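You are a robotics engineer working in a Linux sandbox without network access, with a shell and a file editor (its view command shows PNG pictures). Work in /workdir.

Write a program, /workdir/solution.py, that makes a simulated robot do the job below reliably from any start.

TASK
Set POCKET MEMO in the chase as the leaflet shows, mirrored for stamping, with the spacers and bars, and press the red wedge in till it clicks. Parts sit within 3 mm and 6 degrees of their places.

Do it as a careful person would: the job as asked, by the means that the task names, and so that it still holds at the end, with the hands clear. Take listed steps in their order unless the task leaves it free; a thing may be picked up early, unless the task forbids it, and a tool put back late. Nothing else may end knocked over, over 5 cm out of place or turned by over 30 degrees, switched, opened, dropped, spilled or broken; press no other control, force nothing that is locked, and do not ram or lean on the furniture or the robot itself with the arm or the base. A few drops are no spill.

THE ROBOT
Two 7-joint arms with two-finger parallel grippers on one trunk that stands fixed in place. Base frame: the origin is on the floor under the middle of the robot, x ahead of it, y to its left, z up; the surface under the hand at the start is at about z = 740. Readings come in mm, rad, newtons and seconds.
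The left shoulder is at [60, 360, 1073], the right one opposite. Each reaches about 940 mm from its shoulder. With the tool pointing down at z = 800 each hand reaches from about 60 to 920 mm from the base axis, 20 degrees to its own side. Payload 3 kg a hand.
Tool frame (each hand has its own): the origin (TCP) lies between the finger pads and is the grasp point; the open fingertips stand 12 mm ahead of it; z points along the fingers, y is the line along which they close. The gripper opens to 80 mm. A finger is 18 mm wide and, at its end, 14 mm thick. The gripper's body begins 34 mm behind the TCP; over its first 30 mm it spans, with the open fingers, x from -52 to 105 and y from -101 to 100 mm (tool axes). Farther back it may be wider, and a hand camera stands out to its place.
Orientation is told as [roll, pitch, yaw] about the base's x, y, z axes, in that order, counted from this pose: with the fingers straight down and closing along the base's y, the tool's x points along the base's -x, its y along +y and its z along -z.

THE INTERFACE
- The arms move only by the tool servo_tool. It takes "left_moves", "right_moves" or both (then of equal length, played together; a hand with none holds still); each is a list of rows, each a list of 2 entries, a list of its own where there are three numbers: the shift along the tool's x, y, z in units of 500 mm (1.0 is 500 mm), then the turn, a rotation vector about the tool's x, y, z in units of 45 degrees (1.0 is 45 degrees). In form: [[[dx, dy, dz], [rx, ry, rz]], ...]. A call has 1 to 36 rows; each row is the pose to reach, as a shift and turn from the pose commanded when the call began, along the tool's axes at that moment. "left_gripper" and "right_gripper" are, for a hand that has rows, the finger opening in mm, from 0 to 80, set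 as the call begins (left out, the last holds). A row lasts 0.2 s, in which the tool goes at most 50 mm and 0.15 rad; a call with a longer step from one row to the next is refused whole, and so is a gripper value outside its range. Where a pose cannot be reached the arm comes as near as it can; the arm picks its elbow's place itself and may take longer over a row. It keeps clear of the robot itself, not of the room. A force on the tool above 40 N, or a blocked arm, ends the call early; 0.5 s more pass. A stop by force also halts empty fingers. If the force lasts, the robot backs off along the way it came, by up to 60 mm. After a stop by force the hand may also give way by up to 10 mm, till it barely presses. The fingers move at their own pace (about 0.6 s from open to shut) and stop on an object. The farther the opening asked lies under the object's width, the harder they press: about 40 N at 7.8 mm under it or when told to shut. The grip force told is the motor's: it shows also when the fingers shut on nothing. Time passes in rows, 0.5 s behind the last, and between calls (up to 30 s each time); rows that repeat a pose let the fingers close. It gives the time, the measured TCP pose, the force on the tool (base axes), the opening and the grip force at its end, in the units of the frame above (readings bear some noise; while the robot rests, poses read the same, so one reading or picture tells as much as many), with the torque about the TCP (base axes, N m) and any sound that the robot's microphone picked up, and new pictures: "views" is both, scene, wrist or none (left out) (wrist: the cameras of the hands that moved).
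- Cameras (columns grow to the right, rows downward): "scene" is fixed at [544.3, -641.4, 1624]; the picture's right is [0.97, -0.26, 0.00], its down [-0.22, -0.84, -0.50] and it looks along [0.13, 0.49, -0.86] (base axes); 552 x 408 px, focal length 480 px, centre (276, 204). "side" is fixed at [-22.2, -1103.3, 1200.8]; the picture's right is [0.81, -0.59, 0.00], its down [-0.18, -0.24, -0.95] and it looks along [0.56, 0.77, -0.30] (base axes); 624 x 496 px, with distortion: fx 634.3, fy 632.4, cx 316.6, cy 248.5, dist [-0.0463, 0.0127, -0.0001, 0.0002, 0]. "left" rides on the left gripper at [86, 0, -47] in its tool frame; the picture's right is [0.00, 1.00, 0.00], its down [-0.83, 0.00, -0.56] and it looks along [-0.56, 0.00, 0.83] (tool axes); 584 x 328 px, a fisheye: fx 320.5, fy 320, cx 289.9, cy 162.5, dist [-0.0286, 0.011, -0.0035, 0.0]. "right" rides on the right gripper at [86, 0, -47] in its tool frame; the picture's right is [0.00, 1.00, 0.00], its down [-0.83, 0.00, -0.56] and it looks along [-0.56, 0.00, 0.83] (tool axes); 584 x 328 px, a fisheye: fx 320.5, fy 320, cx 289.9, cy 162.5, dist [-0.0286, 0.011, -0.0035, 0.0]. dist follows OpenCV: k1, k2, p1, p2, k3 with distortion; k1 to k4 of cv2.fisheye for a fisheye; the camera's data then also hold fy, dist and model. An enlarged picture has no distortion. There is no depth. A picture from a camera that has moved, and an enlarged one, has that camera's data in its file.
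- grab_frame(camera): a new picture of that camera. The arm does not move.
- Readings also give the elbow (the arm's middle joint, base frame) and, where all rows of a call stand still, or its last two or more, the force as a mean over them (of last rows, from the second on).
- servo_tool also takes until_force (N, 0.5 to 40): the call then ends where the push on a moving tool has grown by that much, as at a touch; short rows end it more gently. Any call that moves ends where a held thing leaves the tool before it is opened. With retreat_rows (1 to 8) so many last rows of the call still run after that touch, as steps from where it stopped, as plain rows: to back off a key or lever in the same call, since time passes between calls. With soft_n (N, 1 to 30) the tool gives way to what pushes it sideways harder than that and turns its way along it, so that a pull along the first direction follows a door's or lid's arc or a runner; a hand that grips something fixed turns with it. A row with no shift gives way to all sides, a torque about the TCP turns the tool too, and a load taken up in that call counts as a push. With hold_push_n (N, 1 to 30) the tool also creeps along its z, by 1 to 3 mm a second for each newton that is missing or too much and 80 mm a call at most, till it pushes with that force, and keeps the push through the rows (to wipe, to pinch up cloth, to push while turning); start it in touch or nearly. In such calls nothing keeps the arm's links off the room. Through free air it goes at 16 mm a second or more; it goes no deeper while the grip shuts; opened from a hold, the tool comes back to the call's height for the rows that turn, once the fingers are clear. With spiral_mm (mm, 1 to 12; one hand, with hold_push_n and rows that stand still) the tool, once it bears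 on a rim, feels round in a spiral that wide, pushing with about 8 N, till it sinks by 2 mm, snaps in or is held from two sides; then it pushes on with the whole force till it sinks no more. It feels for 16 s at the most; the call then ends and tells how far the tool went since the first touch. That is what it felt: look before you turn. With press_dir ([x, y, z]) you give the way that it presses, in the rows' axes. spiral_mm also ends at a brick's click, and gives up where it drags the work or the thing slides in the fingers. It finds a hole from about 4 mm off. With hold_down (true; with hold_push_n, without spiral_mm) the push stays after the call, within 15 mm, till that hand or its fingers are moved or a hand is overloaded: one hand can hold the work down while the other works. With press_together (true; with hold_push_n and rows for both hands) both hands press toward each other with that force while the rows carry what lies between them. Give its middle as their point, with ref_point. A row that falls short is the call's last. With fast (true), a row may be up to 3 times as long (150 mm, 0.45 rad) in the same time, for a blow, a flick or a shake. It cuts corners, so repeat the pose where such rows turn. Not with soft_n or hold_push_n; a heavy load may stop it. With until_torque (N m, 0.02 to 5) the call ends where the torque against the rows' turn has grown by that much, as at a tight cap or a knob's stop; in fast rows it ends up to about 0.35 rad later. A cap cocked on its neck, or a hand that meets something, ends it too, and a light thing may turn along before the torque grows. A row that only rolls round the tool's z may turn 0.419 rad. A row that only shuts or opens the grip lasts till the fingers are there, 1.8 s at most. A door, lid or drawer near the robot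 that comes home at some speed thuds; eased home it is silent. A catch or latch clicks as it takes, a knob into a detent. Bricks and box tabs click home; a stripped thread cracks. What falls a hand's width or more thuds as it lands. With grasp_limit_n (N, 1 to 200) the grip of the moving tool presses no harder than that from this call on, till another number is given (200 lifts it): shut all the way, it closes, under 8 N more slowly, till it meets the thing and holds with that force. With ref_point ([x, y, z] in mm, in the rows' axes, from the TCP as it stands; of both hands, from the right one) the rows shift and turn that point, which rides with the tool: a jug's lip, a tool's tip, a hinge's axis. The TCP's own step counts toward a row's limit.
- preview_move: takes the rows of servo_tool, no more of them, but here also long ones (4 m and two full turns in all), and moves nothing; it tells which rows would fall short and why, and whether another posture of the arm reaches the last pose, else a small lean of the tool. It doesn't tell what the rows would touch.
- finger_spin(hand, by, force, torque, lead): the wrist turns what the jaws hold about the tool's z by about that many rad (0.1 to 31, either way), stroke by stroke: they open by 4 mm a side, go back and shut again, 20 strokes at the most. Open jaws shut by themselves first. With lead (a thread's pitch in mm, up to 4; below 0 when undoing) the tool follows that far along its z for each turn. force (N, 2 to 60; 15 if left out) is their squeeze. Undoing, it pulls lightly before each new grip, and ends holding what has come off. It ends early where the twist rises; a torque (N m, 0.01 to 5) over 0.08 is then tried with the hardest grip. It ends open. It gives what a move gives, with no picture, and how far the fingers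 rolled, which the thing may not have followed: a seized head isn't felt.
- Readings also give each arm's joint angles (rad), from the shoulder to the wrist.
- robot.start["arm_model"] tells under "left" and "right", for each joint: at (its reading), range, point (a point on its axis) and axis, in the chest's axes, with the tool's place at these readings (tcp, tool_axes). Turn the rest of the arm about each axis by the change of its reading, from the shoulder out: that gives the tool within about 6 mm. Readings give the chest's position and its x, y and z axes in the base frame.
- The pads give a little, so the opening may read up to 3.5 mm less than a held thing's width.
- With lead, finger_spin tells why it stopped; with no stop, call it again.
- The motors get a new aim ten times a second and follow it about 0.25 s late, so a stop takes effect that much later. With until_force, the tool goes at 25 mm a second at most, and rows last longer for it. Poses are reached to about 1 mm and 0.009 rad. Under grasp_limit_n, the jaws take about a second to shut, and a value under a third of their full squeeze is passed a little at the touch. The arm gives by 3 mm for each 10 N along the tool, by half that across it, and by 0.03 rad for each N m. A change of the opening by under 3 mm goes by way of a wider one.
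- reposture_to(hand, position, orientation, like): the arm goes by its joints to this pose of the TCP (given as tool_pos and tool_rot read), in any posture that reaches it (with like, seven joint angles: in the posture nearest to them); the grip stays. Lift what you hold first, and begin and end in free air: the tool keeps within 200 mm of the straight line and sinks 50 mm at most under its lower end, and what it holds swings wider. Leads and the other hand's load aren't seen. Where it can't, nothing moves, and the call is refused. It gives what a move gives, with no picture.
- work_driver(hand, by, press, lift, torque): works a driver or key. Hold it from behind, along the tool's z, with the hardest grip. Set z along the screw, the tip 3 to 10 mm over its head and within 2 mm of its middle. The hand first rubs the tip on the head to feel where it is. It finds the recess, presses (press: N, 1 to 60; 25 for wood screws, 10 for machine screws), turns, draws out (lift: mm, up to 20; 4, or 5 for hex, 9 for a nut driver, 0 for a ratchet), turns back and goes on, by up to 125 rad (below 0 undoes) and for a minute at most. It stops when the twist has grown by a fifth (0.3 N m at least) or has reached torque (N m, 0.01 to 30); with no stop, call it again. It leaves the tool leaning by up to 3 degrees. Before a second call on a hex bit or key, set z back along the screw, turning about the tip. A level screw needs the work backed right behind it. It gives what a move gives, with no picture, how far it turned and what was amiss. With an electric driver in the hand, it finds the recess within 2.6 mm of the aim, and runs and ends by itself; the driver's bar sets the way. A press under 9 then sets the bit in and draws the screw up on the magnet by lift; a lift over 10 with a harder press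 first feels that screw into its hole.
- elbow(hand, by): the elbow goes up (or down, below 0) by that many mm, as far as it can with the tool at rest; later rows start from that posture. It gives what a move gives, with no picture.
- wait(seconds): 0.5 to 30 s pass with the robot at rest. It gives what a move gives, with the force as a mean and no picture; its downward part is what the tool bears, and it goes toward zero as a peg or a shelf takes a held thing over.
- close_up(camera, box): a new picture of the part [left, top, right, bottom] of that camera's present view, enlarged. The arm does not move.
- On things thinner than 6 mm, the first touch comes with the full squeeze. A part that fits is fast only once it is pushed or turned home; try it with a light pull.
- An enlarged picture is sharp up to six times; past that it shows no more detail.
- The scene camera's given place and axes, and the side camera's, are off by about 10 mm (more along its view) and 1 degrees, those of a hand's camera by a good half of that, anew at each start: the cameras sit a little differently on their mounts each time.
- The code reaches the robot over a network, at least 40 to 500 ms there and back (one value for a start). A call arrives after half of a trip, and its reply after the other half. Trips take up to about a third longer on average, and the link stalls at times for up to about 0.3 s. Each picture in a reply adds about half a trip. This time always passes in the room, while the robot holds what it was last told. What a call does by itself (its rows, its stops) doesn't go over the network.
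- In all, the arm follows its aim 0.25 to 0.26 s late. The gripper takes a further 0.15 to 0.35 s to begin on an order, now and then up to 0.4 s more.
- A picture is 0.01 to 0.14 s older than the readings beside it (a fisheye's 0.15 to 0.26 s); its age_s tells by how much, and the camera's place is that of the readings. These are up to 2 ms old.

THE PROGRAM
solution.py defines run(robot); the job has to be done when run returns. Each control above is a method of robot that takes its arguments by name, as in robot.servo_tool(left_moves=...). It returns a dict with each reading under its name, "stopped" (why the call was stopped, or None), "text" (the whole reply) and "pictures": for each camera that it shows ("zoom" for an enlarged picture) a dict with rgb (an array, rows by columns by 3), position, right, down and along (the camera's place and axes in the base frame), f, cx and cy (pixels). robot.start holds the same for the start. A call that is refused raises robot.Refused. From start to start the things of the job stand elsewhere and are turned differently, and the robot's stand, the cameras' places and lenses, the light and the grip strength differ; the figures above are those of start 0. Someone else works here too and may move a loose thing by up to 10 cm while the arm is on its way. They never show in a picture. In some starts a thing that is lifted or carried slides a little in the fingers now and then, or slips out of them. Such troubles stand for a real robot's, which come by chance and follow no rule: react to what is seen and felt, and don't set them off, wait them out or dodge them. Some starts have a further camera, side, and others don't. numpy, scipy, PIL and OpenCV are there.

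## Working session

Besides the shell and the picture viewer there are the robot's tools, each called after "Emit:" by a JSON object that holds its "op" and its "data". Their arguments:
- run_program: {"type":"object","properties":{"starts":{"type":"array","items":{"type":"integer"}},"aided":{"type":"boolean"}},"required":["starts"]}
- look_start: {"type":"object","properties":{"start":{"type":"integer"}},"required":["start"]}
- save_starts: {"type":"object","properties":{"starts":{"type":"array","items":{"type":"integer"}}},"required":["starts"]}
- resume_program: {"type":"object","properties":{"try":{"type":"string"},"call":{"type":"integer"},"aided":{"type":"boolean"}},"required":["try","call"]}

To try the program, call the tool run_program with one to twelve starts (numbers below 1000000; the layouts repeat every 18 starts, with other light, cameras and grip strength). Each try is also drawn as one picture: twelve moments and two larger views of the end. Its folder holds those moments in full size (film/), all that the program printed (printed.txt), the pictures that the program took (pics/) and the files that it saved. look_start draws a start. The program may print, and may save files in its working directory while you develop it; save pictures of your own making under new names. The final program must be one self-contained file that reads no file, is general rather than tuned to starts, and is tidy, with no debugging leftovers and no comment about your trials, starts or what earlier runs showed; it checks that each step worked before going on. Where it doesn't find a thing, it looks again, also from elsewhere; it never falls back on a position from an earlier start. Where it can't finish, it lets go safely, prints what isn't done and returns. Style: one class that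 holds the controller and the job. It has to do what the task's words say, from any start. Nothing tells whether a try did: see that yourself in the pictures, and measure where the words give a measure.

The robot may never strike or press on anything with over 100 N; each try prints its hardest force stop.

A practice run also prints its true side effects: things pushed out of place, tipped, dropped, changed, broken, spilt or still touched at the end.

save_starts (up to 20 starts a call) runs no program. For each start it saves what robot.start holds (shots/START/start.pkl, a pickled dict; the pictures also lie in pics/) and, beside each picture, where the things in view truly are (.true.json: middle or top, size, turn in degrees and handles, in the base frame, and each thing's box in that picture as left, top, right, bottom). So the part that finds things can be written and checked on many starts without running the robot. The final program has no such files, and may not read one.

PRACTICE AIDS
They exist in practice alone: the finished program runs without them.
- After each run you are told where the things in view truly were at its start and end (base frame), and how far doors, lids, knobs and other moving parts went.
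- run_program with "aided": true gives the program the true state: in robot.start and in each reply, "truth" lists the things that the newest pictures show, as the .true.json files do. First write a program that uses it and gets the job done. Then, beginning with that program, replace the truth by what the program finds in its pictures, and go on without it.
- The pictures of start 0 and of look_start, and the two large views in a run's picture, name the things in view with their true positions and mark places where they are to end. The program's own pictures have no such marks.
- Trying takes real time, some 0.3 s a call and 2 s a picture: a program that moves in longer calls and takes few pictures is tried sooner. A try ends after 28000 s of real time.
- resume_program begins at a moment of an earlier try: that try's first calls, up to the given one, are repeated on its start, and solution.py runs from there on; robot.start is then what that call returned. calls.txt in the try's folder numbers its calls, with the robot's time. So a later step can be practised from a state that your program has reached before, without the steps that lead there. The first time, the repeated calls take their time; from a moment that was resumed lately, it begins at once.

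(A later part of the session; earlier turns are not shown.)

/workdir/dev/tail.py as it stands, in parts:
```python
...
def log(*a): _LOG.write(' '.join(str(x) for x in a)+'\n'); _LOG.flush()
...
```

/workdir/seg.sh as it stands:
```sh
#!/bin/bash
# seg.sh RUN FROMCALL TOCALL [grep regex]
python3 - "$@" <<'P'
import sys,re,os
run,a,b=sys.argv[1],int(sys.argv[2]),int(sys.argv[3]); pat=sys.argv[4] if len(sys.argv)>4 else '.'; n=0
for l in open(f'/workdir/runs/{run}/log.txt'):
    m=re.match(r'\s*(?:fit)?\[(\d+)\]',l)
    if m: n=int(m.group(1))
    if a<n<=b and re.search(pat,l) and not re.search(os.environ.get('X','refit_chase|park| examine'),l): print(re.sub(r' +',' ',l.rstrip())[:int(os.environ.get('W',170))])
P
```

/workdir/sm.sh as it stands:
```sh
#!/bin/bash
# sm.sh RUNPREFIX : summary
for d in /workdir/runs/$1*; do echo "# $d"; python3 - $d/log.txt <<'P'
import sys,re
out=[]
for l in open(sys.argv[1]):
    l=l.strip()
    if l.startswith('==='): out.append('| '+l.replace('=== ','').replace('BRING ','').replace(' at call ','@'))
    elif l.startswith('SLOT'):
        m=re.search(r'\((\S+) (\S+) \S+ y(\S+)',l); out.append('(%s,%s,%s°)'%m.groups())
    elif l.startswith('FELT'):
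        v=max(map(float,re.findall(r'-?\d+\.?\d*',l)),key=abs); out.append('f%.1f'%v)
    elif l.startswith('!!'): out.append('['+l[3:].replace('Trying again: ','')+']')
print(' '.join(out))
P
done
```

Emit:
{"op": "run_program", "data": {"starts": [36,37,38,39,40,41,42,44,45,46,47,49], "aided": true}}

```text
start 36: the program ran to its end; ended at 1201 s after 607 calls; force stops 0; side effects: none; picture: runs/035_start36/film.png
truly, at the start (base frame, mm): letter p type middle [583.0, -154.0, 752.0], turned 12.0 degrees; letter o type middle [938.0, -380.0, 752.0], turned -124.0 degrees; letter c type middle [855.0, -12.0, 752.0], turned 173.0 degrees; letter k type middle [834.0, -441.0, 752.0], turned -73.0 degrees; letter e type middle [535.0, -13.0, 752.0], turned 36.0 degrees; letter t type middle [686.0, -413.0, 752.0], turned 72.0 degrees; blank spacer middle [619.0, -372.0, 748.0], turned -37.0 degrees; letter m type middle [552.0, -71.0, 752.0], turned -179.0 degrees; letter e type middle [688.0, 342.0, 752.0], turned -59.0 degrees; letter m type middle [601.0, -37.0, 752.0], turned 62.0 degrees; letter o type middle [599.0, -331.0, 752.0], turned 123.0 degrees; blank spacer middle [736.0, 300.0, 748.0], turned 177.0 degrees; wide bar middle [637.0, 279.0, 747.0], turned 146.0 degrees; narrow bar middle [655.0, -480.0, 747.0], turned 174.0 degrees; locking wedge middle [745.0, -425.0, 748.0], turned -37.0 degrees; type galley middle [750.0, 115.0, 744.0], turned -90.0 degrees
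truly, at the end (base frame, mm): letter p type middle [753.0, -122.0, 760.0], turned -90.0 degrees; letter o type middle [715.0, -52.0, 760.0], turned 90.0 degrees; letter c type middle [753.0, -87.0, 760.0], turned -90.0 degrees; letter k type middle [753.0, -70.0, 760.0], turned -90.0 degrees; letter e type middle [753.0, -54.0, 760.0], turned -90.0 degrees; letter t type middle [753.0, -38.0, 760.0], turned -90.0 degrees; blank spacer middle [715.0, -124.0, 756.0], turned 90.0 degrees; letter m type middle [715.0, -107.0, 760.0], turned -90.0 degrees; letter e type middle [715.0, -90.0, 760.0], turned -90.0 degrees; letter m type middle [715.0, -72.0, 760.0], turned -90.0 degrees; letter o type middle [753.0, -105.0, 760.0], turned 90.0 degrees; blank spacer middle [715.0, -36.0, 756.0], turned 90.0 degrees; wide bar middle [734.0, -79.0, 755.0], turned -90.0 degrees; narrow bar middle [698.0, -80.0, 755.0], turned 90.0 degrees; locking wedge middle [686.0, -80.0, 757.0], turned -90.0 degrees
All is in place, and the wedge has clicked.

start 37: the program ran to its end; ended at 889 s after 516 calls; force stops 0; side effects: none; picture: runs/035_start37/film.png
truly, at the start (base frame, mm): letter p type middle [790.0, -503.0, 752.0], turned 170.0 degrees; letter o type middle [756.0, -81.0, 752.0], turned 144.0 degrees; letter c type middle [575.0, 182.0, 752.0], turned -80.0 degrees; letter k type middle [748.0, -474.0, 752.0], turned 91.0 degrees; letter e type middle [585.0, 234.0, 752.0], turned -87.0 degrees; letter t type middle [709.0, -351.0, 756.0], turned -145.0 degrees; blank spacer middle [628.0, -460.0, 748.0], turned -115.0 degrees; letter m type middle [610.0, 103.0, 756.0], turned -91.0 degrees; letter e type middle [721.0, 204.0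, 752.0], turned 110.0 degrees; letter m type middle [491.0, 200.0, 752.0], turned 3.0 degrees; letter o type middle [480.0, -169.0, 752.0], turned 27.0 degrees; blank spacer middle [709.0, 122.0, 752.0], turned 96.0 degrees; wide bar middle [489.0, -96.0, 747.0], turned -27.0 degrees; narrow bar middle [607.0, -579.0, 747.0], turned -99.0 degrees; locking wedge middle [703.0, -467.0, 748.0], turned 95.0 degrees; letter f type middle [612.0, -253.0, 756.0], turned -94.0 degrees
truly, at the end (base frame, mm): letter p type middle [653.0, -172.0, 760.0], turned -90.0 degrees; letter o type middle [615.0, -102.0, 760.0], turned 90.0 degrees; letter c type middle [653.0, -137.0, 760.0], turned -90.0 degrees; letter k type middle [653.0, -120.0, 760.0], turned -90.0 degrees; letter e type middle [653.0, -104.0, 760.0], turned -90.0 degrees; letter t type middle [653.0, -88.0, 760.0], turned -90.0 degrees; blank spacer middle [615.0, -86.0, 756.0], turned 90.0 degrees; letter m type middle [615.0, -157.0, 760.0], turned -90.0 degrees; letter e type middle [615.0, -140.0, 760.0], turned -90.0 degrees; letter m type middle [615.0, -122.0, 760.0], turned -90.0 degrees; letter o type middle [653.0, -155.0, 760.0], turned 90.0 degrees; blank spacer middle [615.0, -173.0, 756.0], turned 90.0 degrees; wide bar middle [634.0, -129.0, 755.0], turned 90.0 degrees; narrow bar middle [599.0, -130.0, 755.0], turned -90.0 degrees; locking wedge middle [586.0, -130.0, 757.0], turned 90.0 degrees; letter f type middle [612.0, -253.0, 756.0], turned -94.0 degrees
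Trying again: the T has moved.
All is in place, and the wedge has clicked.

start 38: the program ran to its end; ended at 1091 s after 533 calls; force stops 0; side effects: none; picture: runs/035_start38/film.png
truly, at the start (base frame, mm): letter p type middle [578.0, -374.0, 752.0], turned 1.0 degrees; letter o type middle [401.0, -190.0, 752.0], turned -48.0 degrees; letter c type middle [539.0, 314.0, 752.0], turned -42.0 degrees; letter k type middle [521.0, 28.0, 752.0], turned 9.0 degrees; letter e type middle [590.0, 336.0, 752.0], turned 54.0 degrees; letter t type middle [459.0, -245.0, 752.0], turned 85.0 degrees; blank spacer middle [771.0, -147.0, 748.0], turned -144.0 degrees; letter m type middle [634.0, 260.0, 756.0], turned -140.0 degrees; letter e type middle [623.0, 103.0, 752.0], turned 89.0 degrees; letter m type middle [590.0, 198.0, 756.0], turned -171.0 degrees; letter o type middle [626.0, -365.0, 752.0], turned -171.0 degrees; blank spacer middle [713.0, 76.0, 748.0], turned 10.0 degrees; wide bar middle [548.0, 393.0, 747.0], turned -25.0 degrees; narrow bar middle [842.0, -208.0, 747.0], turned -131.0 degrees; locking wedge middle [711.0, -401.0, 748.0], turned 79.0 degrees; type galley middle [650.0, -175.0, 744.0], turned -90.0 degrees
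truly, at the end (base frame, mm): letter p type middle [652.0, -22.0, 760.0], turned -90.0 degrees; letter o type middle [615.0, 47.0, 760.0], turned -90.0 degrees; letter c type middle [653.0, 12.0, 760.0], turned -90.0 degrees; letter k type middle [653.0, 29.0, 760.0], turned -90.0 degrees; letter e type middle [653.0, 45.0, 760.0], turned -90.0 degrees; letter t type middle [653.0, 61.0, 760.0], turned -90.0 degrees; blank spacer middle [614.0, -24.0, 756.0], turned -90.0 degrees; letter m type middle [614.0, -8.0, 760.0], turned -90.0 degrees; letter e type middle [615.0, 10.0, 760.0], turned -90.0 degrees; letter m type middle [615.0, 27.0, 760.0], turned -90.0 degrees; letter o type middle [652.0, -6.0, 760.0], turned 90.0 degrees; blank spacer middle [615.0, 63.0, 756.0], turned -90.0 degrees; wide bar middle [634.0, 20.0, 755.0], turned -90.0 degrees; narrow bar middle [599.0, 19.0, 755.0], turned 90.0 degrees; locking wedge middle [586.0, 20.0, 757.0], turned 90.0 degrees
All is in place, and the wedge has clicked.

start 39: the program ran to its end; ended at 1164 s after 653 calls; force stops 0; side effects: none; picture: runs/035_start39/film.png
truly, at the start (base frame, mm): letter p type middle [775.0, -406.0, 752.0], turned 165.0 degrees; letter o type middle [767.0, -459.0, 752.0], turned -50.0 degrees; letter c type middle [634.0, 263.0, 752.0], turned 0.0 degrees; letter k type middle [507.0, -340.0, 752.0], turned -52.0 degrees; letter e type middle [480.0, 45.0, 752.0], turned -129.0 degrees; letter t type middle [526.0, -63.0, 752.0], turned -94.0 degrees; blank spacer middle [720.0, -318.0, 752.0], turned 171.0 degrees; letter m type middle [460.0, -48.0, 752.0], turned -45.0 degrees; letter e type middle [731.0, -138.0, 752.0], turned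 -175.0 degrees; letter m type middle [372.0, 62.0, 752.0], turned -176.0 degrees; letter o type middle [461.0, -293.0, 752.0], turned 122.0 degrees; blank spacer middle [511.0, -175.0, 748.0], turned -158.0 degrees; wide bar middle [435.0, 305.0, 747.0], turned 22.0 degrees; narrow bar middle [658.0, -440.0, 747.0], turned -23.0 degrees; locking wedge middle [494.0, -415.0, 748.0], turned 35.0 degrees; type galley middle [650.0, 115.0, 744.0], turned -90.0 degrees
truly, at the end (base frame, mm): letter p type middle [655.0, -122.0, 760.0], turned -93.0 degrees; letter o type middle [656.0, -105.0, 760.0], turned -93.0 degrees; letter c type middle [657.0, -88.0, 760.0], turned -93.0 degrees; letter k type middle [658.0, -71.0, 760.0], turned -93.0 degrees; letter e type middle [659.0, -55.0, 760.0], turned -93.0 degrees; letter t type middle [659.0, -39.0, 760.0], turned -93.0 degrees; blank spacer middle [617.0, -122.0, 756.0], turned -93.0 degrees; letter m type middle [618.0, -106.0, 760.0], turned -93.0 degrees; letter e type middle [619.0, -88.0, 760.0], turned -93.0 degrees; letter m type middle [620.0, -71.0, 760.0], turned -93.0 degrees; letter o type middle [621.0, -51.0, 760.0], turned -93.0 degrees; blank spacer middle [622.0, -35.0, 756.0], turned 87.0 degrees; wide bar middle [638.0, -79.0, 755.0], turned -93.0 degrees; narrow bar middle [603.0, -77.0, 755.0], turned -93.0 degrees; locking wedge middle [590.0, -76.0, 757.0], turned -92.0 degrees; letter f type middle [595.0, -220.0, 756.0], turned -95.0 degrees
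Trying again: the right hand was stopped on its way.
Trying again: the right hand was stopped on its way.
Trying again: the spacer does not sit in its place.
All is in place, and the wedge has clicked.

start 40: the program ran to its end; ended at 1239 s after 625 calls; force stops 0; side effects: none; picture: runs/035_start40/film.png
truly, at the start (base frame, mm): letter p type middle [823.0, -310.0, 752.0], turned 109.0 degrees; letter o type middle [602.0, -463.0, 752.0], turned -120.0 degrees; letter c type middle [573.0, 110.0, 756.0], turned 170.0 degrees; letter k type middle [481.0, -457.0, 752.0], turned -99.0 degrees; letter e type middle [448.0, 53.0, 752.0], turned 47.0 degrees; letter t type middle [646.0, -487.0, 752.0], turned 38.0 degrees; blank spacer middle [643.0, -286.0, 752.0], turned -145.0 degrees; letter m type middle [443.0, 99.0, 752.0], turned -69.0 degrees; letter e type middle [490.0, 82.0, 752.0], turned -125.0 degrees; letter m type middle [512.0, -56.0, 752.0], turned -76.0 degrees; letter o type middle [722.0, -324.0, 756.0], turned 28.0 degrees; blank spacer middle [741.0, -143.0, 748.0], turned -140.0 degrees; wide bar middle [479.0, 150.0, 747.0], turned -176.0 degrees; narrow bar middle [483.0, -165.0, 747.0], turned -40.0 degrees; locking wedge middle [830.0, -492.0, 748.0], turned 113.0 degrees; letter f type middle [595.0, -270.0, 756.0], turned -95.0 degrees
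truly, at the end (base frame, mm): letter p type middle [653.0, -172.0, 760.0], turned -90.0 degrees; letter o type middle [615.0, -102.0, 760.0], turned -90.0 degrees; letter c type middle [653.0, -137.0, 760.0], turned -90.0 degrees; letter k type middle [653.0, -120.0, 760.0], turned -90.0 degrees; letter e type middle [615.0, -140.0, 760.0], turned -90.0 degrees; letter t type middle [653.0, -89.0, 760.0], turned -90.0 degrees; blank spacer middle [615.0, -174.0, 756.0], turned -90.0 degrees; letter m type middle [615.0, -157.0, 760.0], turned -90.0 degrees; letter e type middle [653.0, -104.0, 760.0], turned -90.0 degrees; letter m type middle [615.0, -122.0, 760.0], turned -90.0 degrees; letter o type middle [653.0, -155.0, 760.0], turned 90.0 degrees; blank spacer middle [615.0, -86.0, 756.0], turned 90.0 degrees; wide bar middle [634.0, -130.0, 755.0], turned 90.0 degrees; narrow bar middle [598.0, -129.0, 755.0], turned 90.0 degrees; locking wedge middle [586.0, -130.0, 757.0], turned 91.0 degrees; letter f type middle [595.0, -270.0, 756.0], turned -95.0 degrees
Trying again: the O has slid in the fingers.
Trying again: the O came to rest too early.
All is in place, and the wedge has clicked.

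start 41: the program ran to its end; ended at 1071 s after 544 calls; force stops 0; side effects: none; picture: runs/035_start41/film.png
truly, at the start (base frame, mm): letter p type middle [512.0, -54.0, 752.0], turned 44.0 degrees; letter o type middle [776.0, -306.0, 756.0], turned -141.0 degrees; letter c type middle [772.0, 48.0, 752.0], turned -36.0 degrees; letter k type middle [785.0, -76.0, 752.0], turned -109.0 degrees; letter e type middle [535.0, 204.0, 752.0], turned -135.0 degrees; letter t type middle [712.0, -214.0, 756.0], turned 153.0 degrees; blank spacer middle [623.0, -431.0, 748.0], turned -96.0 degrees; letter m type middle [562.0, -152.0, 752.0], turned 51.0 degrees; letter e type middle [704.0, 201.0, 756.0], turned 24.0 degrees; letter m type middle [659.0, 101.0, 756.0], turned -170.0 degrees; letter o type middle [714.0, -292.0, 756.0], turned -9.0 degrees; blank spacer middle [621.0, 324.0, 748.0], turned 140.0 degrees; wide bar middle [760.0, 353.0, 747.0], turned 178.0 degrees; narrow bar middle [469.0, -374.0, 747.0], turned 27.0 degrees; locking wedge middle [796.0, -440.0, 748.0], turned -37.0 degrees; letter f type middle [655.0, -205.0, 756.0], turned -96.0 degrees
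truly, at the end (base frame, mm): letter p type middle [702.0, -72.0, 760.0], turned -90.0 degrees; letter o type middle [664.0, -3.0, 760.0], turned -90.0 degrees; letter c type middle [702.0, -38.0, 760.0], turned -90.0 degrees; letter k type middle [702.0, -21.0, 760.0], turned -90.0 degrees; letter e type middle [664.0, -40.0, 760.0], turned -90.0 degrees; letter t type middle [702.0, 10.0, 760.0], turned -90.0 degrees; blank spacer middle [664.0, 13.0, 756.0], turned -90.0 degrees; letter m type middle [664.0, -23.0, 760.0], turned -90.0 degrees; letter e type middle [702.0, -5.0, 760.0], turned -90.0 degrees; letter m type middle [664.0, -58.0, 760.0], turned -90.0 degrees; letter o type middle [702.0, -56.0, 760.0], turned 90.0 degrees; blank spacer middle [664.0, -74.0, 756.0], turned 90.0 degrees; wide bar middle [683.0, -30.0, 755.0], turned -90.0 degrees; narrow bar middle [648.0, -31.0, 755.0], turned -90.0 degrees; locking wedge middle [635.0, -30.0, 757.0], turned -90.0 degrees
Trying again: the right hand was stopped on its way.
All is in place, and the wedge has clicked.

start 42: the program ran to its end; ended at 1255 s after 569 calls; force stops 0; side effects: none; picture: runs/035_start42/film.png
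truly, at the start (base frame, mm): letter p type middle [640.0, -448.0, 752.0], turned 18.0 degrees; letter o type middle [674.0, -355.0, 752.0], turned -66.0 degrees; letter c type middle [867.0, 291.0, 752.0], turned 2.0 degrees; letter k type middle [807.0, -293.0, 752.0], turned 123.0 degrees; letter e type middle [552.0, 206.0, 752.0], turned 100.0 degrees; letter t type middle [692.0, -201.0, 756.0], turned 145.0 degrees; blank spacer middle [809.0, -357.0, 748.0], turned -161.0 degrees; letter m type middle [597.0, 364.0, 752.0], turned 88.0 degrees; letter e type middle [685.0, 432.0, 752.0], turned 161.0 degrees; letter m type middle [781.0, 5.0, 752.0], turned -139.0 degrees; letter o type middle [606.0, -394.0, 752.0], turned 131.0 degrees; blank spacer middle [579.0, -21.0, 748.0], turned 142.0 degrees; wide bar middle [684.0, 363.0, 747.0], turned 34.0 degrees; narrow bar middle [724.0, -410.0, 747.0], turned 92.0 degrees; locking wedge middle [474.0, -103.0, 748.0], turned 34.0 degrees; type galley middle [700.0, 215.0, 744.0], turned -90.0 degrees
truly, at the end (base frame, mm): letter p type middle [702.0, -22.0, 760.0], turned -90.0 degrees; letter o type middle [702.0, -5.0, 760.0], turned -90.0 degrees; letter c type middle [702.0, 12.0, 760.0], turned -90.0 degrees; letter k type middle [702.0, 30.0, 760.0], turned -90.0 degrees; letter e type middle [664.0, 10.0, 760.0], turned -90.0 degrees; letter t type middle [702.0, 61.0, 760.0], turned -90.0 degrees; blank spacer middle [664.0, 64.0, 756.0], turned -90.0 degrees; letter m type middle [664.0, -8.0, 760.0], turned -90.0 degrees; letter e type middle [702.0, 45.0, 760.0], turned -90.0 degrees; letter m type middle [664.0, 28.0, 760.0], turned -90.0 degrees; letter o type middle [664.0, 48.0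, 760.0], turned 90.0 degrees; blank spacer middle [664.0, -24.0, 756.0], turned -90.0 degrees; wide bar middle [683.0, 20.0, 755.0], turned -90.0 degrees; narrow bar middle [648.0, 19.0, 755.0], turned 90.0 degrees; locking wedge middle [635.0, 20.0, 757.0], turned 90.0 degrees
All is in place, and the wedge has clicked.

start 44: the program ran to its end; ended at 1082 s after 628 calls; force stops 0; side effects: none; picture: runs/035_start44/film.png
truly, at the start (base frame, mm): letter p type middle [873.0, -307.0, 752.0], turned -96.0 degrees; letter o type middle [704.0, -481.0, 752.0], turned -107.0 degrees; letter c type middle [702.0, 222.0, 756.0], turned -93.0 degrees; letter k type middle [656.0, -271.0, 756.0], turned 0.0 degrees; letter e type middle [544.0, 101.0, 752.0], turned 86.0 degrees; letter t type middle [529.0, 37.0, 752.0], turned 36.0 degrees; blank spacer middle [744.0, -398.0, 748.0], turned 142.0 degrees; letter m type middle [857.0, 250.0, 752.0], turned 32.0 degrees; letter e type middle [750.0, 326.0, 752.0], turned -65.0 degrees; letter m type middle [800.0, 35.0, 752.0], turned 97.0 degrees; letter o type middle [773.0, -77.0, 752.0], turned -76.0 degrees; blank spacer middle [587.0, 277.0, 748.0], turned 176.0 degrees; wide bar middle [635.0, 432.0, 747.0], turned 124.0 degrees; narrow bar middle [659.0, -404.0, 747.0], turned 86.0 degrees; locking wedge middle [705.0, -422.0, 748.0], turned 78.0 degrees; type galley middle [713.0, 181.0, 744.0], turned -91.0 degrees
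truly, at the end (base frame, mm): letter p type middle [702.0, -72.0, 760.0], turned -90.0 degrees; letter o type middle [702.0, -55.0, 760.0], turned 90.0 degrees; letter c type middle [702.0, -37.0, 760.0], turned -90.0 degrees; letter k type middle [702.0, -20.0, 760.0], turned -90.0 degrees; letter e type middle [664.0, -40.0, 760.0], turned -90.0 degrees; letter t type middle [702.0, 11.0, 760.0], turned -90.0 degrees; blank spacer middle [664.0, -74.0, 756.0], turned -90.0 degrees; letter m type middle [664.0, -22.0, 760.0], turned -90.0 degrees; letter e type middle [702.0, -4.0, 760.0], turned -90.0 degrees; letter m type middle [664.0, -57.0, 760.0], turned -90.0 degrees; letter o type middle [664.0, -2.0, 760.0], turned 90.0 degrees; blank spacer middle [664.0, 14.0, 756.0], turned 90.0 degrees; wide bar middle [683.0, -30.0, 755.0], turned 90.0 degrees; narrow bar middle [648.0, -30.0, 755.0], turned 90.0 degrees; locking wedge middle [635.0, -30.0, 757.0], turned 90.0 degrees
Trying again: the E met something on its way into the chase.
Trying again: the M came to rest too early.
Trying again: the narrow bar has moved.
All is in place, and the wedge has clicked.

start 45: the program ran to its end; ended at 925 s after 508 calls; force stops 0; side effects: none; picture: runs/035_start45/film.png
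truly, at the start (base frame, mm): letter p type middle [793.0, -146.0, 752.0], turned 98.0 degrees; letter o type middle [734.0, -390.0, 752.0], turned 136.0 degrees; letter c type middle [863.0, 257.0, 752.0], turned 112.0 degrees; letter k type middle [681.0, -285.0, 756.0], turned -47.0 degrees; letter e type middle [666.0, 290.0, 752.0], turned 20.0 degrees; letter t type middle [581.0, -116.0, 752.0], turned 30.0 degrees; blank spacer middle [801.0, -445.0, 748.0], turned -81.0 degrees; letter m type middle [816.0, 291.0, 752.0], turned -43.0 degrees; letter e type middle [503.0, 147.0, 752.0], turned -133.0 degrees; letter m type middle [674.0, 115.0, 756.0], turned -143.0 degrees; letter o type middle [674.0, -425.0, 752.0], turned 25.0 degrees; blank spacer middle [520.0, 25.0, 748.0], turned 172.0 degrees; wide bar middle [586.0, 259.0, 747.0], turned 26.0 degrees; narrow bar middle [651.0, -529.0, 747.0], turned 170.0 degrees; locking wedge middle [573.0, -376.0, 748.0], turned -106.0 degrees; type galley middle [700.0, 115.0, 744.0], turned -90.0 degrees
truly, at the end (base frame, mm): letter p type middle [703.0, -122.0, 760.0], turned -90.0 degrees; letter o type middle [665.0, -52.0, 760.0], turned 90.0 degrees; letter c type middle [703.0, -87.0, 760.0], turned -90.0 degrees; letter k type middle [703.0, -70.0, 760.0], turned -90.0 degrees; letter e type middle [703.0, -54.0, 760.0], turned -90.0 degrees; letter t type middle [703.0, -39.0, 760.0], turned -90.0 degrees; blank spacer middle [665.0, -36.0, 756.0], turned -90.0 degrees; letter m type middle [665.0, -72.0, 760.0], turned -90.0 degrees; letter e type middle [665.0, -90.0, 760.0], turned -90.0 degrees; letter m type middle [665.0, -107.0, 760.0], turned -90.0 degrees; letter o type middle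 [703.0, -105.0, 760.0], turned 90.0 degrees; blank spacer middle [665.0, -124.0, 756.0], turned -90.0 degrees; wide bar middle [684.0, -80.0, 755.0], turned -90.0 degrees; narrow bar middle [649.0, -80.0, 755.0], turned 90.0 degrees; locking wedge middle [636.0, -80.0, 757.0], turned -90.0 degrees
All is in place, and the wedge has clicked.

start 46: the program ran to its end; ended at 940 s after 520 calls; force stops 0; side effects: none; picture: runs/035_start46/film.png
truly, at the start (base frame, mm): letter p type middle [801.0, 11.0, 752.0], turned 154.0 degrees; letter o type middle [614.0, -291.0, 752.0], turned -41.0 degrees; letter c type middle [788.0, 436.0, 752.0], turned -96.0 degrees; letter k type middle [772.0, -273.0, 752.0], turned -116.0 degrees; letter e type middle [596.0, 404.0, 752.0], turned 84.0 degrees; letter t type middle [551.0, 52.0, 752.0], turned 162.0 degrees; blank spacer middle [822.0, -220.0, 748.0], turned -150.0 degrees; letter m type middle [473.0, 215.0, 752.0], turned -69.0 degrees; letter e type middle [546.0, 376.0, 752.0], turned -101.0 degrees; letter m type middle [787.0, 340.0, 756.0], turned 85.0 degrees; letter o type middle [828.0, -275.0, 752.0], turned 77.0 degrees; blank spacer middle [582.0, 119.0, 748.0], turned -174.0 degrees; wide bar middle [712.0, 454.0, 747.0], turned 117.0 degrees; narrow bar middle [553.0, -164.0, 747.0], turned 92.0 degrees; locking wedge middle [683.0, -263.0, 748.0], turned 162.0 degrees; letter f type middle [645.0, -70.0, 756.0], turned -95.0 degrees
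truly, at the end (base frame, mm): letter p type middle [703.0, 28.0, 760.0], turned -90.0 degrees; letter o type middle [703.0, 45.0, 760.0], turned -90.0 degrees; letter c type middle [703.0, 63.0, 760.0], turned -90.0 degrees; letter k type middle [703.0, 80.0, 760.0], turned -90.0 degrees; letter e type middle [703.0, 96.0, 760.0], turned -90.0 degrees; letter t type middle [703.0, 112.0, 760.0], turned -90.0 degrees; blank spacer middle [665.0, 114.0, 756.0], turned -90.0 degrees; letter m type middle [665.0, 78.0, 760.0], turned -90.0 degrees; letter e type middle [665.0, 60.0, 760.0], turned -90.0 degrees; letter m type middle [665.0, 43.0, 760.0], turned -90.0 degrees; letter o type middle [665.0, 98.0, 760.0], turned 90.0 degrees; blank spacer middle [665.0, 27.0, 756.0], turned 90.0 degrees; wide bar middle [684.0, 70.0, 755.0], turned 90.0 degrees; narrow bar middle [649.0, 70.0, 755.0], turned -90.0 degrees; locking wedge middle [636.0, 70.0, 757.0], turned 90.0 degrees
Trying again: the right hand was stopped on its way.
All is in place, and the wedge has clicked.

start 47: the program ran to its end; ended at 1360 s after 681 calls; force stops 1, the hardest at 40 N; side effects: none; picture: runs/035_start47/film.png
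truly, at the start (base frame, mm): letter p type middle [365.0, -308.0, 752.0], turned 64.0 degrees; letter o type middle [444.0, -129.0, 752.0], turned -57.0 degrees; letter c type middle [707.0, 406.0, 752.0], turned -61.0 degrees; letter k type middle [813.0, -213.0, 752.0], turned 31.0 degrees; letter e type middle [607.0, 313.0, 756.0], turned -46.0 degrees; letter t type middle [749.0, -126.0, 752.0], turned 54.0 degrees; blank spacer middle [467.0, -194.0, 748.0], turned -90.0 degrees; letter m type middle [520.0, 421.0, 752.0], turned -154.0 degrees; letter e type middle [384.0, 231.0, 752.0], turned 2.0 degrees; letter m type middle [650.0, 149.0, 752.0], turned 65.0 degrees; letter o type middle [626.0, -181.0, 756.0], turned -174.0 degrees; blank spacer middle [737.0, 191.0, 748.0], turned 134.0 degrees; wide bar middle [439.0, 153.0, 747.0], turned 138.0 degrees; narrow bar middle [731.0, -278.0, 747.0], turned -56.0 degrees; locking wedge middle [651.0, -289.0, 748.0], turned 90.0 degrees; type chase middle [577.0, 70.0, 749.0], turned -90.0 degrees
truly, at the end (base frame, mm): letter p type middle [602.0, 28.0, 760.0], turned -90.0 degrees; letter o type middle [564.0, 97.0, 760.0], turned -90.0 degrees; letter c type middle [602.0, 62.0, 760.0], turned -90.0 degrees; letter k type middle [602.0, 79.0, 760.0], turned -90.0 degrees; letter e type middle [602.0, 95.0, 760.0], turned -90.0 degrees; letter t type middle [602.0, 111.0, 760.0], turned -90.0 degrees; blank spacer middle [564.0, 112.0, 756.0], turned -90.0 degrees; letter m type middle [564.0, 77.0, 760.0], turned -90.0 degrees; letter e type middle [564.0, 60.0, 760.0], turned -90.0 degrees; letter m type middle [564.0, 42.0, 760.0], turned -90.0 degrees; letter o type middle [602.0, 45.0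, 760.0], turned 90.0 degrees; blank spacer middle [564.0, 26.0, 756.0], turned 90.0 degrees; wide bar middle [583.0, 69.0, 755.0], turned -90.0 degrees; narrow bar middle [547.0, 70.0, 755.0], turned -90.0 degrees; locking wedge middle [535.0, 70.0, 757.0], turned 89.0 degrees; type galley middle [600.0, 265.0, 744.0], turned -90.0 degrees
Trying again: the right hand was stopped on its way.
Trying again: the E has left its place.
All is in place, and the wedge has clicked.

start 49: the program ran to its end; ended at 1406 s after 638 calls; force stops 0; side effects: none; picture: runs/035_start49/film.png
truly, at the start (base frame, mm): letter p type middle [800.0, -435.0, 752.0], turned 47.0 degrees; letter o type middle [746.0, -341.0, 752.0], turned 22.0 degrees; letter c type middle [412.0, -77.0, 752.0], turned -124.0 degrees; letter k type middle [388.0, -191.0, 752.0], turned 121.0 degrees; letter e type middle [526.0, 80.0, 756.0], turned 144.0 degrees; letter t type middle [406.0, -280.0, 752.0], turned -46.0 degrees; blank spacer middle [563.0, -340.0, 752.0], turned -31.0 degrees; letter m type middle [453.0, 1.0, 752.0], turned 76.0 degrees; letter e type middle [532.0, 128.0, 756.0], turned -164.0 degrees; letter m type middle [703.0, -64.0, 752.0], turned 13.0 degrees; letter o type middle [706.0, -107.0, 752.0], turned 123.0 degrees; blank spacer middle [509.0, -9.0, 746.0], turned -80.0 degrees; wide bar middle [569.0, 322.0, 747.0], turned 48.0 degrees; narrow bar middle [638.0, -439.0, 747.0], turned -177.0 degrees; locking wedge middle [761.0, -512.0, 748.0], turned 133.0 degrees; letter n type middle [655.0, 109.0, 756.0], turned -96.0 degrees
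truly, at the end (base frame, mm): letter p type middle [602.0, -122.0, 760.0], turned -90.0 degrees; letter o type middle [602.0, -106.0, 760.0], turned 90.0 degrees; letter c type middle [602.0, -88.0, 760.0], turned -90.0 degrees; letter k type middle [602.0, -71.0, 760.0], turned -90.0 degrees; letter e type middle [602.0, -54.0, 760.0], turned -90.0 degrees; letter t type middle [602.0, -39.0, 760.0], turned -90.0 degrees; blank spacer middle [564.0, -124.0, 756.0], turned 90.0 degrees; letter m type middle [564.0, -108.0, 760.0], turned -90.0 degrees; letter e type middle [564.0, -90.0, 760.0], turned -90.0 degrees; letter m type middle [564.0, -73.0, 760.0], turned -90.0 degrees; letter o type middle [564.0, -53.0, 760.0], turned -90.0 degrees; blank spacer middle [564.0, -37.0, 756.0], turned -90.0 degrees; wide bar middle [583.0, -81.0, 755.0], turned -90.0 degrees; narrow bar middle [548.0, -80.0, 755.0], turned 90.0 degrees; locking wedge middle [535.0, -80.0, 757.0], turned 90.0 degrees; letter f type middle [545.0, -220.0, 756.0], turned -95.0 degrees
Trying again: the spacer does not sit in its place.
All is in place, and the wedge has clicked.
```

```bash
cd /workdir && cat > ctx.sh <<'E'
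#!/bin/bash
# ctx.sh RUN PATTERN BEFORE [AFTER] [NTH]
n=$(grep -n "$2" runs/$1/log.txt | sed -n "${5:-1}p" | cut -d: -f1); echo "## $1"
sed -n "$((n-$3)),$((n+${4:-0}))p" runs/$1/log.txt | grep -v "${X:-zzzz}" | sed 's/ E-\?[0-9]*\/[-.0-9]*//; s/  */ /g; s/ ([a-z]* hand)//' | cut -c1-${W:-150}
E
chmod +x ctx.sh; ./sm.sh 035_start39; grep "refit_chase" runs/035_start39/log.txt | awk 'NR%2==1{print $1,$4,$5,$7}' | tr '\n' ' ' ; echo; ./sm.sh 035_start47; grep -n "STOP" runs/035_start47/log.txt | grep -v touch | cut -c1-260
```

```text
# /workdir/runs/035_start39
| P@70 f0.0 (-0.3,-1.1,0.2°) | O@95 f0.0 (-0.1,0.1,0.6°) | C@121 f0.3 (0.7,-0.6,0.0°) | K@147 | K@168 f-0.3 (-0.1,0.0,-0.0°) | E@191 [the right hand was stopped on its way.] | E@204 f-0.2 (0.1,-0.1,-0.4°) | T@233 f0.7 (-0.9,-0.0,0.6°) | wide bar@260 | wide bar@278 f-0.4 (-1.7,0.7,-0.0°) | spacer@316 f-0.0 (-0.6,0.1,0.3°) | M@346 f-0.8 (-0.1,-0.1,0.0°) | E@375 f1.8 (-0.5,-0.0,-0.1°) | M@402 f0.1 (-0.3,-0.0,0.1°) | O@429 | O@446 [the right hand was stopped on its way.] | O@458 | O@481 f0.1 (-0.5,-0.0,0.2°) | spacer@520 f0.3 (-0.5,-7.8,3.2°) [the spacer does not sit in its place.] | spacer@552 (-0.8,0.0,-0.0°) | narrow bar@569 f-1.3 (-0.1,-0.2,-0.1°) | wedge@598 | wedge@615 f-0.3 f-1.0 (-0.3,-0.6,1.2°) | PRESS@644 [All is in place, and the wedge has clicked.]
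fit[84] (619.7 -79.5 y-89.9 fit[94] (620.1 -80.1 y-89.9 fit[109] (619.9 -79.7 y-89.9 fit[120] (620.1 -80.0 y-90.0 fit[137] (619.5 -80.7 y-89.9 fit[146] (619.5 -80.5 y-90.2 fit[181] (620.0 -79.7 y-90.0 fit[190] (620.0 -80.0 y-90.0 fit[222] (620.2 -79.9 y-90.0 fit[232] (620.1 -80.1 y-90.0 fit[246] (619.9 -79.9 y-90.0 fit[259] (620.2 -80.4 y-90.0 fit[298] (618.9 -80.5 y-89.8 fit[315] (620.0 -80.4 y-90.0 fit[332] (619.5 -79.4 y-89.8 fit[345] (620.1 -80.1 y-90.0 fit[361] (620.1 -79.7 y-90.1 fit[374] (620.0 -80.1 y-90.0 fit[388] (620.0 -81.9 y-90.0 fit[401] (620.1 -79.9 y-90.0 fit[415] (619.7 -79.7 y-89.9 fit[428] (620.1 -80.1 y-90.0 fit[505] (619.9 -79.9 y-90.0 fit[519] (620.2 -80.0 y-89.9 fit[535] (619.9 -80.1 y-90.0 fit[550] (621.6 -78.1 y-92.4 fit[568] (625.5 -78.4 y-93.2 fit[585] (625.4 -77.8 y-93.3 fit[597] (625.5 -78.5 y-93.2 fit[630] (626.0 -78.4 y-93.3 fit[643] (625.8 -78.2 y-93.2 fit[650] (625.6 -78.2 y-93.3 
# /workdir/runs/035_start47
| P@70 | P@88 f0.2 (-0.4,-0.2,0.8°) | O@113 f-0.8 (-0.3,0.1,0.4°) | C@138 f0.1 (0.3,0.2,-0.1°) | K@164 | K@183 f0.6 (-0.1,-0.8,1.2°) | E@206 f-0.4 (-0.2,0.4,0.2°) | T@236 | T@257 f-0.0 (-1.4,-0.5,-0.0°) | wide bar@284 f0.0 (-1.1,0.4,0.1°) | spacer@319 | spacer@339 f-0.0 (0.1,0.3,0.0°) | M@366 f-0.5 (0.0,0.1,0.2°) | E@396 | E@415 [the right hand was stopped on its way.] | E@429 | E@455 f-1.9 (-0.3,-0.1,0.7°) | M@496 f-0.9 (0.4,0.2,0.1°) [the E has left its place.] | E@529 (0.4,0.1,0.1°) | O@546 f-0.3 (0.1,0.2,0.2°) | spacer@579 f0.5 (0.4,0.2,0.1°) | narrow bar@613 f-1.3 (-0.7,-2.0,2.5°) | wedge@646 f0.3 f-1.2 (0.5,-0.8,-0.5°) | PRESS@672 [All is in place, and the wedge has clicked.]
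573:[428] t852 r steer (563.4 65.0 818.2 y89.9 p0.0 r0.0) e[-78.4 -44.7  -4.7] F[-0.2, 1.1, 0.9] w0.0 E-278/0.5 STOP row 7 (right hand): the held thing left the tool; the commanded pose is now the measured one
612:[476] t968 r take (459.8 -0.8 767.0 y120.1 p-0.0 r-0.3) e[ 0.5 -1.   1. ] F[1.1, 0.9, -0.5] w21.1 E-226/0.2 STOP stops so far: 1, the hardest at 40 N row 1 (right hand): the force on the tool passed its limit at 40 N (the readings are from after the stop);
```

```bash
cd /workdir && X=refit ./ctx.sh 035_start39 "does not sit" 24 0; X=zzz ./seg.sh 035_start39 558 568 'push|FALLEN'; ./ctx.sh 035_start47 "stops so far" 8 2; X=refit ./ctx.sh 035_start47 "has left its" 22 0; grep FALLEN runs/035_start47/log.txt
```

```text
## 035_start39
 fit[534] view_held spacer (613.3 -34.8 801.8 y-89.5 p0.8 r-0.1) d[-0.2 1.1 -0.4] share 1.00/0.65/29 true [614.0, -36.0] z[794.0, 811.0] y90.0 t0
[536] t953 r set_sort (589.9 -31.2 796.2 y90.0 p1.1 r0.1) e[ 0.4 0.8 -1. ] F[-0.4, 0.1, 0.6] w21.2 
[537] t954 r set_sort (589.9 -31.2 796.2 y90.0 p1.1 r0.1) e[-0.3 0.1 -0.2] F[0.5, 0.1, 0.2] w21.2 
[538] t957 r set_sort (589.9 -31.2 775.0 y90.0 p1.1 r0.1) e[-0.3 -0.9 -0.4] F[-0.2, -0.1, 0.3] w21.2 
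[539] t959 r feel (589.9 -23.9 775.0 y90.0 p1.1 r0.1) e[-0.6 -4.1 -0.4] F[0.1, -0.5, -0.8] w21.2 STOP row 9: touch
 FELT [0.3 0. 0. ]
[540] t960 r set_sort (589.9 -28.0 775.0 y90.0 p1.1 r0.1) e[0.7 0.2 0.5] F[-0.1, -1.3, 0.1] w21.2 
[541] t962 r set_sort (602.6 -28.5 775.0 y90.0 p1.1 r0.1) e[-1.2 1.1 -0.9] F[-3.8, -1.4, 0.4] w21.2 
[542] t964 r set_sort (604.6 -28.5 775.0 y90.0 p1.1 r0.1) e[-2.4 1.3 -0.9] F[-5.9, 0.6, -0.2] w21.2 
[543] t966 r release (604.6 -28.5 775.0 y90.0 p1.1 r0.1) e[-2.3 1.4 -1. ] F[-0.4, 0.0, 0.1] w28.4 
[544] t967 r release (604.6 -28.5 788.3 y90.0 p1.1 r0.1) e[-0. -0.4 0.6] F[-0.6, 0.0, -0.4] w28.4 
[545] t969 r steer (575.4 -37.3 790.3 y90.0 p0.0 r0.0) e[ 0.8 -0.1 -0.5] F[0.0, -0.2, 0.4] w0.0 
[546] t971 r push (575.4 -37.3 773.2 y90.0 p0.0 r0.0) e[ 0.1 -0.4 -0.6] F[-1.4, -0.4, 0.5] w0.0 
[547] t974 r push (589.9 -37.3 773.2 y90.0 p0.0 r0.0) e[-0.2 -0.2 0.3] F[0.7, -0.7, -0.3] w0.0 
[548] t976 r push (586.9 -37.3 790.3 y90.0 p0.0 r0.0) e[ 0.2 0.3 -0.4] F[0.1, 1.3, -0.7] w0.0 
[549] t978 r steer (619.9 -50.4 850.7 y90.0 p14.0 r0.0) e[-1.5 0.4 -0.2] F[0.2, -0.4, 0.4] w80.0 
 fit[551] fit_in_chase spacer (613.6 -35.8 755.7 y-86.5 p0.0 r0.0) d[ 0.2 1.5 -0. ] share 0.53/0.39/17 true [614.0, -34.0] z[748.0, 765.0] y90.0 t0
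 fit[551] fit_in_chase spacer (613.5 -34.3 755.7 y-90.0 p-0.0 r0.0) d[ 0.1 3. -0. ] share 1.00/0.85/17 true [614.0, -34.0] z[748.0, 765.0] y90.0 t0
 fit[551] fit_in_chase spacer (613.5 -34.3 755.7 y-90.2 p0.0 r0.0) d[ 6.1 3. -0. ] share 1.00/0.83/17 true [614.0, -34.0] z[748.0, 765.0] y90.0 t0
 SLOT spacer (-0.5 -7.8 -0.0 y3.2 p-0.0 r0.0) ('vs true', [-0.5, -0.3], 90.0, 0, [748.0, 765.0])
!! Trying again: the spacer does not sit in its place.
 fit[562] FALLEN spacer (613.7 -34.3 756.4 y89.2 p-1.0 r-0.6) d[9.4 2.9 0.7] share 0.96/0.70/96 true [614.0, -34.0] z[748.0, 765.0] y90.0 t0
[564] t1011 r push (584.8 -32.7 773.2 y86.8 p0.0 r0.0) e[-0.1 -0.5 0.3] F[-0.2, 0.2, 0.4] w0.0 E-163/-0.4
[565] t1014 r push (597.8 -33.4 773.2 y86.8 p0.0 r0.0) e[-0.5 0.1 0.5] F[-1.5, 0.0, 0.2] w0.0 E-166/-0.4
[566] t1016 r push (594.8 -33.3 790.3 y86.8 p0.0 r0.0) e[ 0.2 -0.4 -0.1] F[0.7, 0.5, 0.8] w0.0 E-169/-0.4
## 035_start47
 fit[467] FALLEN E (462.4 -4.8 751.5 y-59.6 p0.0 r0.3) d[0. 0.1 0.3] share 0.97/0.69/262 true [462.0, -5.0] z[740.0, 763.0] y-60.0 t0
[468] t950 r steer (476.1 1.9 980.2 y-153.6 p-7.0 r0.0) e[1.7 0.7 0.3] F[0.3, -0.2, -0.1] w80.0 
[470] t960 r steer (459.8 -0.5 810.2 y120.4 p-0.0 r-0.3) e[-0.2 -1.4 -1.7] F[0.6, 0.2, -0.3] w35.6 
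 fit[471] take E (462.4 -5.1 751.5 y-59.9 p0.0 r0.3) d[-0. -0.3 -0. ] share 1.00/0.72/61 true [462.0, -5.0] z[740.0, 763.0] y-60.0 t0
[472] t962 r take (459.8 -0.8 783.0 y120.1 p-0.0 r-0.3) e[-0.9 0.6 -0.9] F[-0.2, 0.7, 0.0] w35.6 
[473] t963 r take (459.8 -0.8 783.0 y120.1 p-0.0 r-0.3) e[-0.9 0.6 -0.8] F[-0.9, 0.9, 0.3] w35.6 
[474] t964 r take (459.8 -0.8 783.0 y120.1 p-0.0 r-0.3) e[-0.4 -0.5 0.3] F[-0.2, -0.3, 0.0] w35.6 
[475] t966 r take (459.8 -0.8 767.0 y120.1 p-0.0 r-0.3) e[ 0.5 -1.1 0.8] F[0.2, -0.9, 0.3] w35.6 
[476] t968 r take (459.8 -0.8 767.0 y120.1 p-0.0 r-0.3) e[ 0.5 -1. 1. ] F[1.1, 0.9, -0.5] w21.1 STOP stops so far: 1, the hardest at 40 N row 1: the f
[477] t970 r steer (563.4 65.0 818.2 y89.9 p0.0 r0.0) e[ 1.8 0.4 -0.4] F[0.4, -0.4, -0.6] w22.0 stops so far: 1, the hardest at 40 N
 fit[478] view_held E (565.1 62.7 798.4 y-90.0 p0.5 r0.1) d[-0.1 1.2 -3. ] share 0.98/0.67/61 true [565.0, 62.0] z[787.0, 811.0] y-90.0 t0
## 035_start47
 fit[528] fit_in_chase O (601.8 44.3 759.2 y-91.2 p-0.0 r0.0) d[ 6.1 -0.5 0. ] share 0.73/0.53/49 true [602.0, 45.0] z[748.0, 771.0] y90.0 t0
 fit[528] fit_in_chase C (601.8 61.9 759.2 y-90.1 p-0.0 r0.0) d[ 0. -0.1 0. ] share 0.73/0.52/44 true [602.0, 62.0] z[748.0, 771.0] y-90.0 t0
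 fit[528] fit_in_chase C (601.8 61.9 759.2 y-90.1 p-0.0 r0.0) d[ 0. -0.1 0. ] share 0.73/0.52/44 true [602.0, 62.0] z[748.0, 771.0] y-90.0 t0
 fit[528] fit_in_chase C (602.5 57.2 759.2 y-90.3 p-0.0 r0.0) d[ 6.7 -4.8 0. ] share 0.39/0.17/49 true [602.0, 62.0] z[748.0, 771.0] y-90.0 t0
 fit[528] fit_in_chase K (601.9 79.1 759.2 y-89.8 p-0.0 r0.0) d[ 1.1 -0.5 0. ] share 0.77/0.53/43 true [602.0, 79.0] z[748.0, 771.0] y-90.0 t0
 fit[528] fit_in_chase K (601.9 79.1 759.2 y-89.8 p-0.0 r0.0) d[ 1.1 -0.5 0. ] share 0.77/0.53/43 true [602.0, 79.0] z[748.0, 771.0] y-90.0 t0
 fit[528] fit_in_chase K (601.9 79.1 759.2 y-89.8 p-0.0 r0.0) d[ 7.1 -0.4 0. ] share 0.77/0.53/43 true [602.0, 79.0] z[748.0, 771.0] y-90.0 t0
 fit[528] fit_in_chase E (601.9 95.4 759.2 y-90.5 p0.0 r0.0) d[-0.1 -0.1 0. ] share 0.82/0.55/45 true [602.0, 95.0] z[748.0, 771.0] y-90.0 t0
 fit[528] fit_in_chase E (601.9 95.4 759.2 y-90.5 p0.0 r0.0) d[-0.1 -0.1 0. ] share 0.84/0.55/45 true [602.0, 95.0] z[748.0, 771.0] y-90.0 t0
 fit[528] fit_in_chase E (601.9 95.4 759.2 y-90.5 p0.0 r0.0) d[ 5.9 -0.1 0. ] share 0.82/0.55/45 true [602.0, 95.0] z[748.0, 771.0] y-90.0 t0
 fit[528] fit_in_chase T (602.0 111.2 759.2 y-90.0 p-0.0 r0.0) d[ 0.8 -0.4 0. ] share 0.81/0.48/36 true [602.0, 111.0] z[748.0, 771.0] y-90.0 t0
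 fit[528] fit_in_chase T (602.0 111.2 759.2 y-89.9 p-0.0 r0.0) d[ 0.8 -0.4 0. ] share 0.83/0.48/36 true [602.0, 111.0] z[748.0, 771.0] y-90.0 t0
 fit[528] fit_in_chase T (602.0 111.2 759.2 y-89.8 p-0.0 r0.0) d[ 6.8 -0.4 0. ] share 0.83/0.47/36 true [602.0, 111.0] z[748.0, 771.0] y-90.0 t0
 fit[528] fit_in_chase spacer (563.3 25.9 756.7 y-89.9 p-0.0 r0.0) d[-0.4 0. 0. ] share 1.00/0.93/10 true [563.0, 26.0] z[748.0, 765.0] y90.0 t0
 fit[528] fit_in_chase spacer (563.3 25.9 756.7 y-89.9 p-0.0 r0.0) d[-0.4 0. 0. ] share 1.00/0.93/10 true [563.0, 26.0] z[748.0, 765.0] y90.0 t0
 fit[528] fit_in_chase spacer (563.3 25.9 756.7 y-90.2 p-0.0 r0.0) d[5.6 0. 0. ] share 1.00/0.93/10 true [563.0, 26.0] z[748.0, 765.0] y90.0 t0
 fit[528] fit_in_chase M (563.4 42.1 759.2 y-90.2 p0.0 r0.0) d[-0.2 -0.2 0. ] share 0.90/0.68/50 true [563.0, 42.0] z[748.0, 771.0] y-90.0 t0
 fit[528] fit_in_chase M (563.4 42.1 759.2 y-90.2 p0.0 r0.0) d[-0.2 -0.2 0. ] share 0.90/0.68/50 true [563.0, 42.0] z[748.0, 771.0] y-90.0 t0
 fit[528] fit_in_chase M (563.4 42.1 759.2 y-90.2 p0.0 r0.0) d[ 5.8 -0.2 0. ] share 0.90/0.68/50 true [563.0, 42.0] z[748.0, 771.0] y-90.0 t0
 fit[528] fit_in_chase E (563.8 59.5 759.2 y-89.5 p-0.0 r0.0) d[ 0.3 -0.7 0. ] share 0.47/0.26/43 true [560.0, 60.0] z[748.0, 771.0] y-90.0 t0
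 fit[528] fit_in_chase E (566.8 59.9 759.2 y-94.8 p-0.0 r0.0) d[ 3.4 -0.3 0. ] share 0.49/0.28/45 true [560.0, 60.0] z[748.0, 771.0] y-90.0 t0
 fit[528] fit_in_chase E (559.8 59.6 759.2 y-90.2 p-0.0 r0.0) d[ 2.4 -0.5 0. ] share 0.82/0.61/49 true [560.0, 60.0] z[748.0, 771.0] y-90.0 t0
!! Trying again: the E has left its place.
   fit[441] FALLEN E (438.1 2.6 747.2 y-122.7 p-89.5 r119.4) d[-0.5  0.   0. ] share 0.93/0.54/238 true [437.0, 3.0] z[740.0, 754.0] y174.0 t90
   fit[467] FALLEN E (462.4 -4.8 751.5 y-59.6 p0.0 r0.3) d[0.  0.1 0.3] share 0.97/0.69/262 true [462.0, -5.0] z[740.0, 763.0] y-60.0 t0
   fit[539] FALLEN E (559.9 59.8 759.4 y-90.2 p0.2 r0.1) d[0.  0.3 0.2] share 0.83/0.54/215 true [560.0, 60.0] z[748.0, 771.0] y-90.0 t0
```

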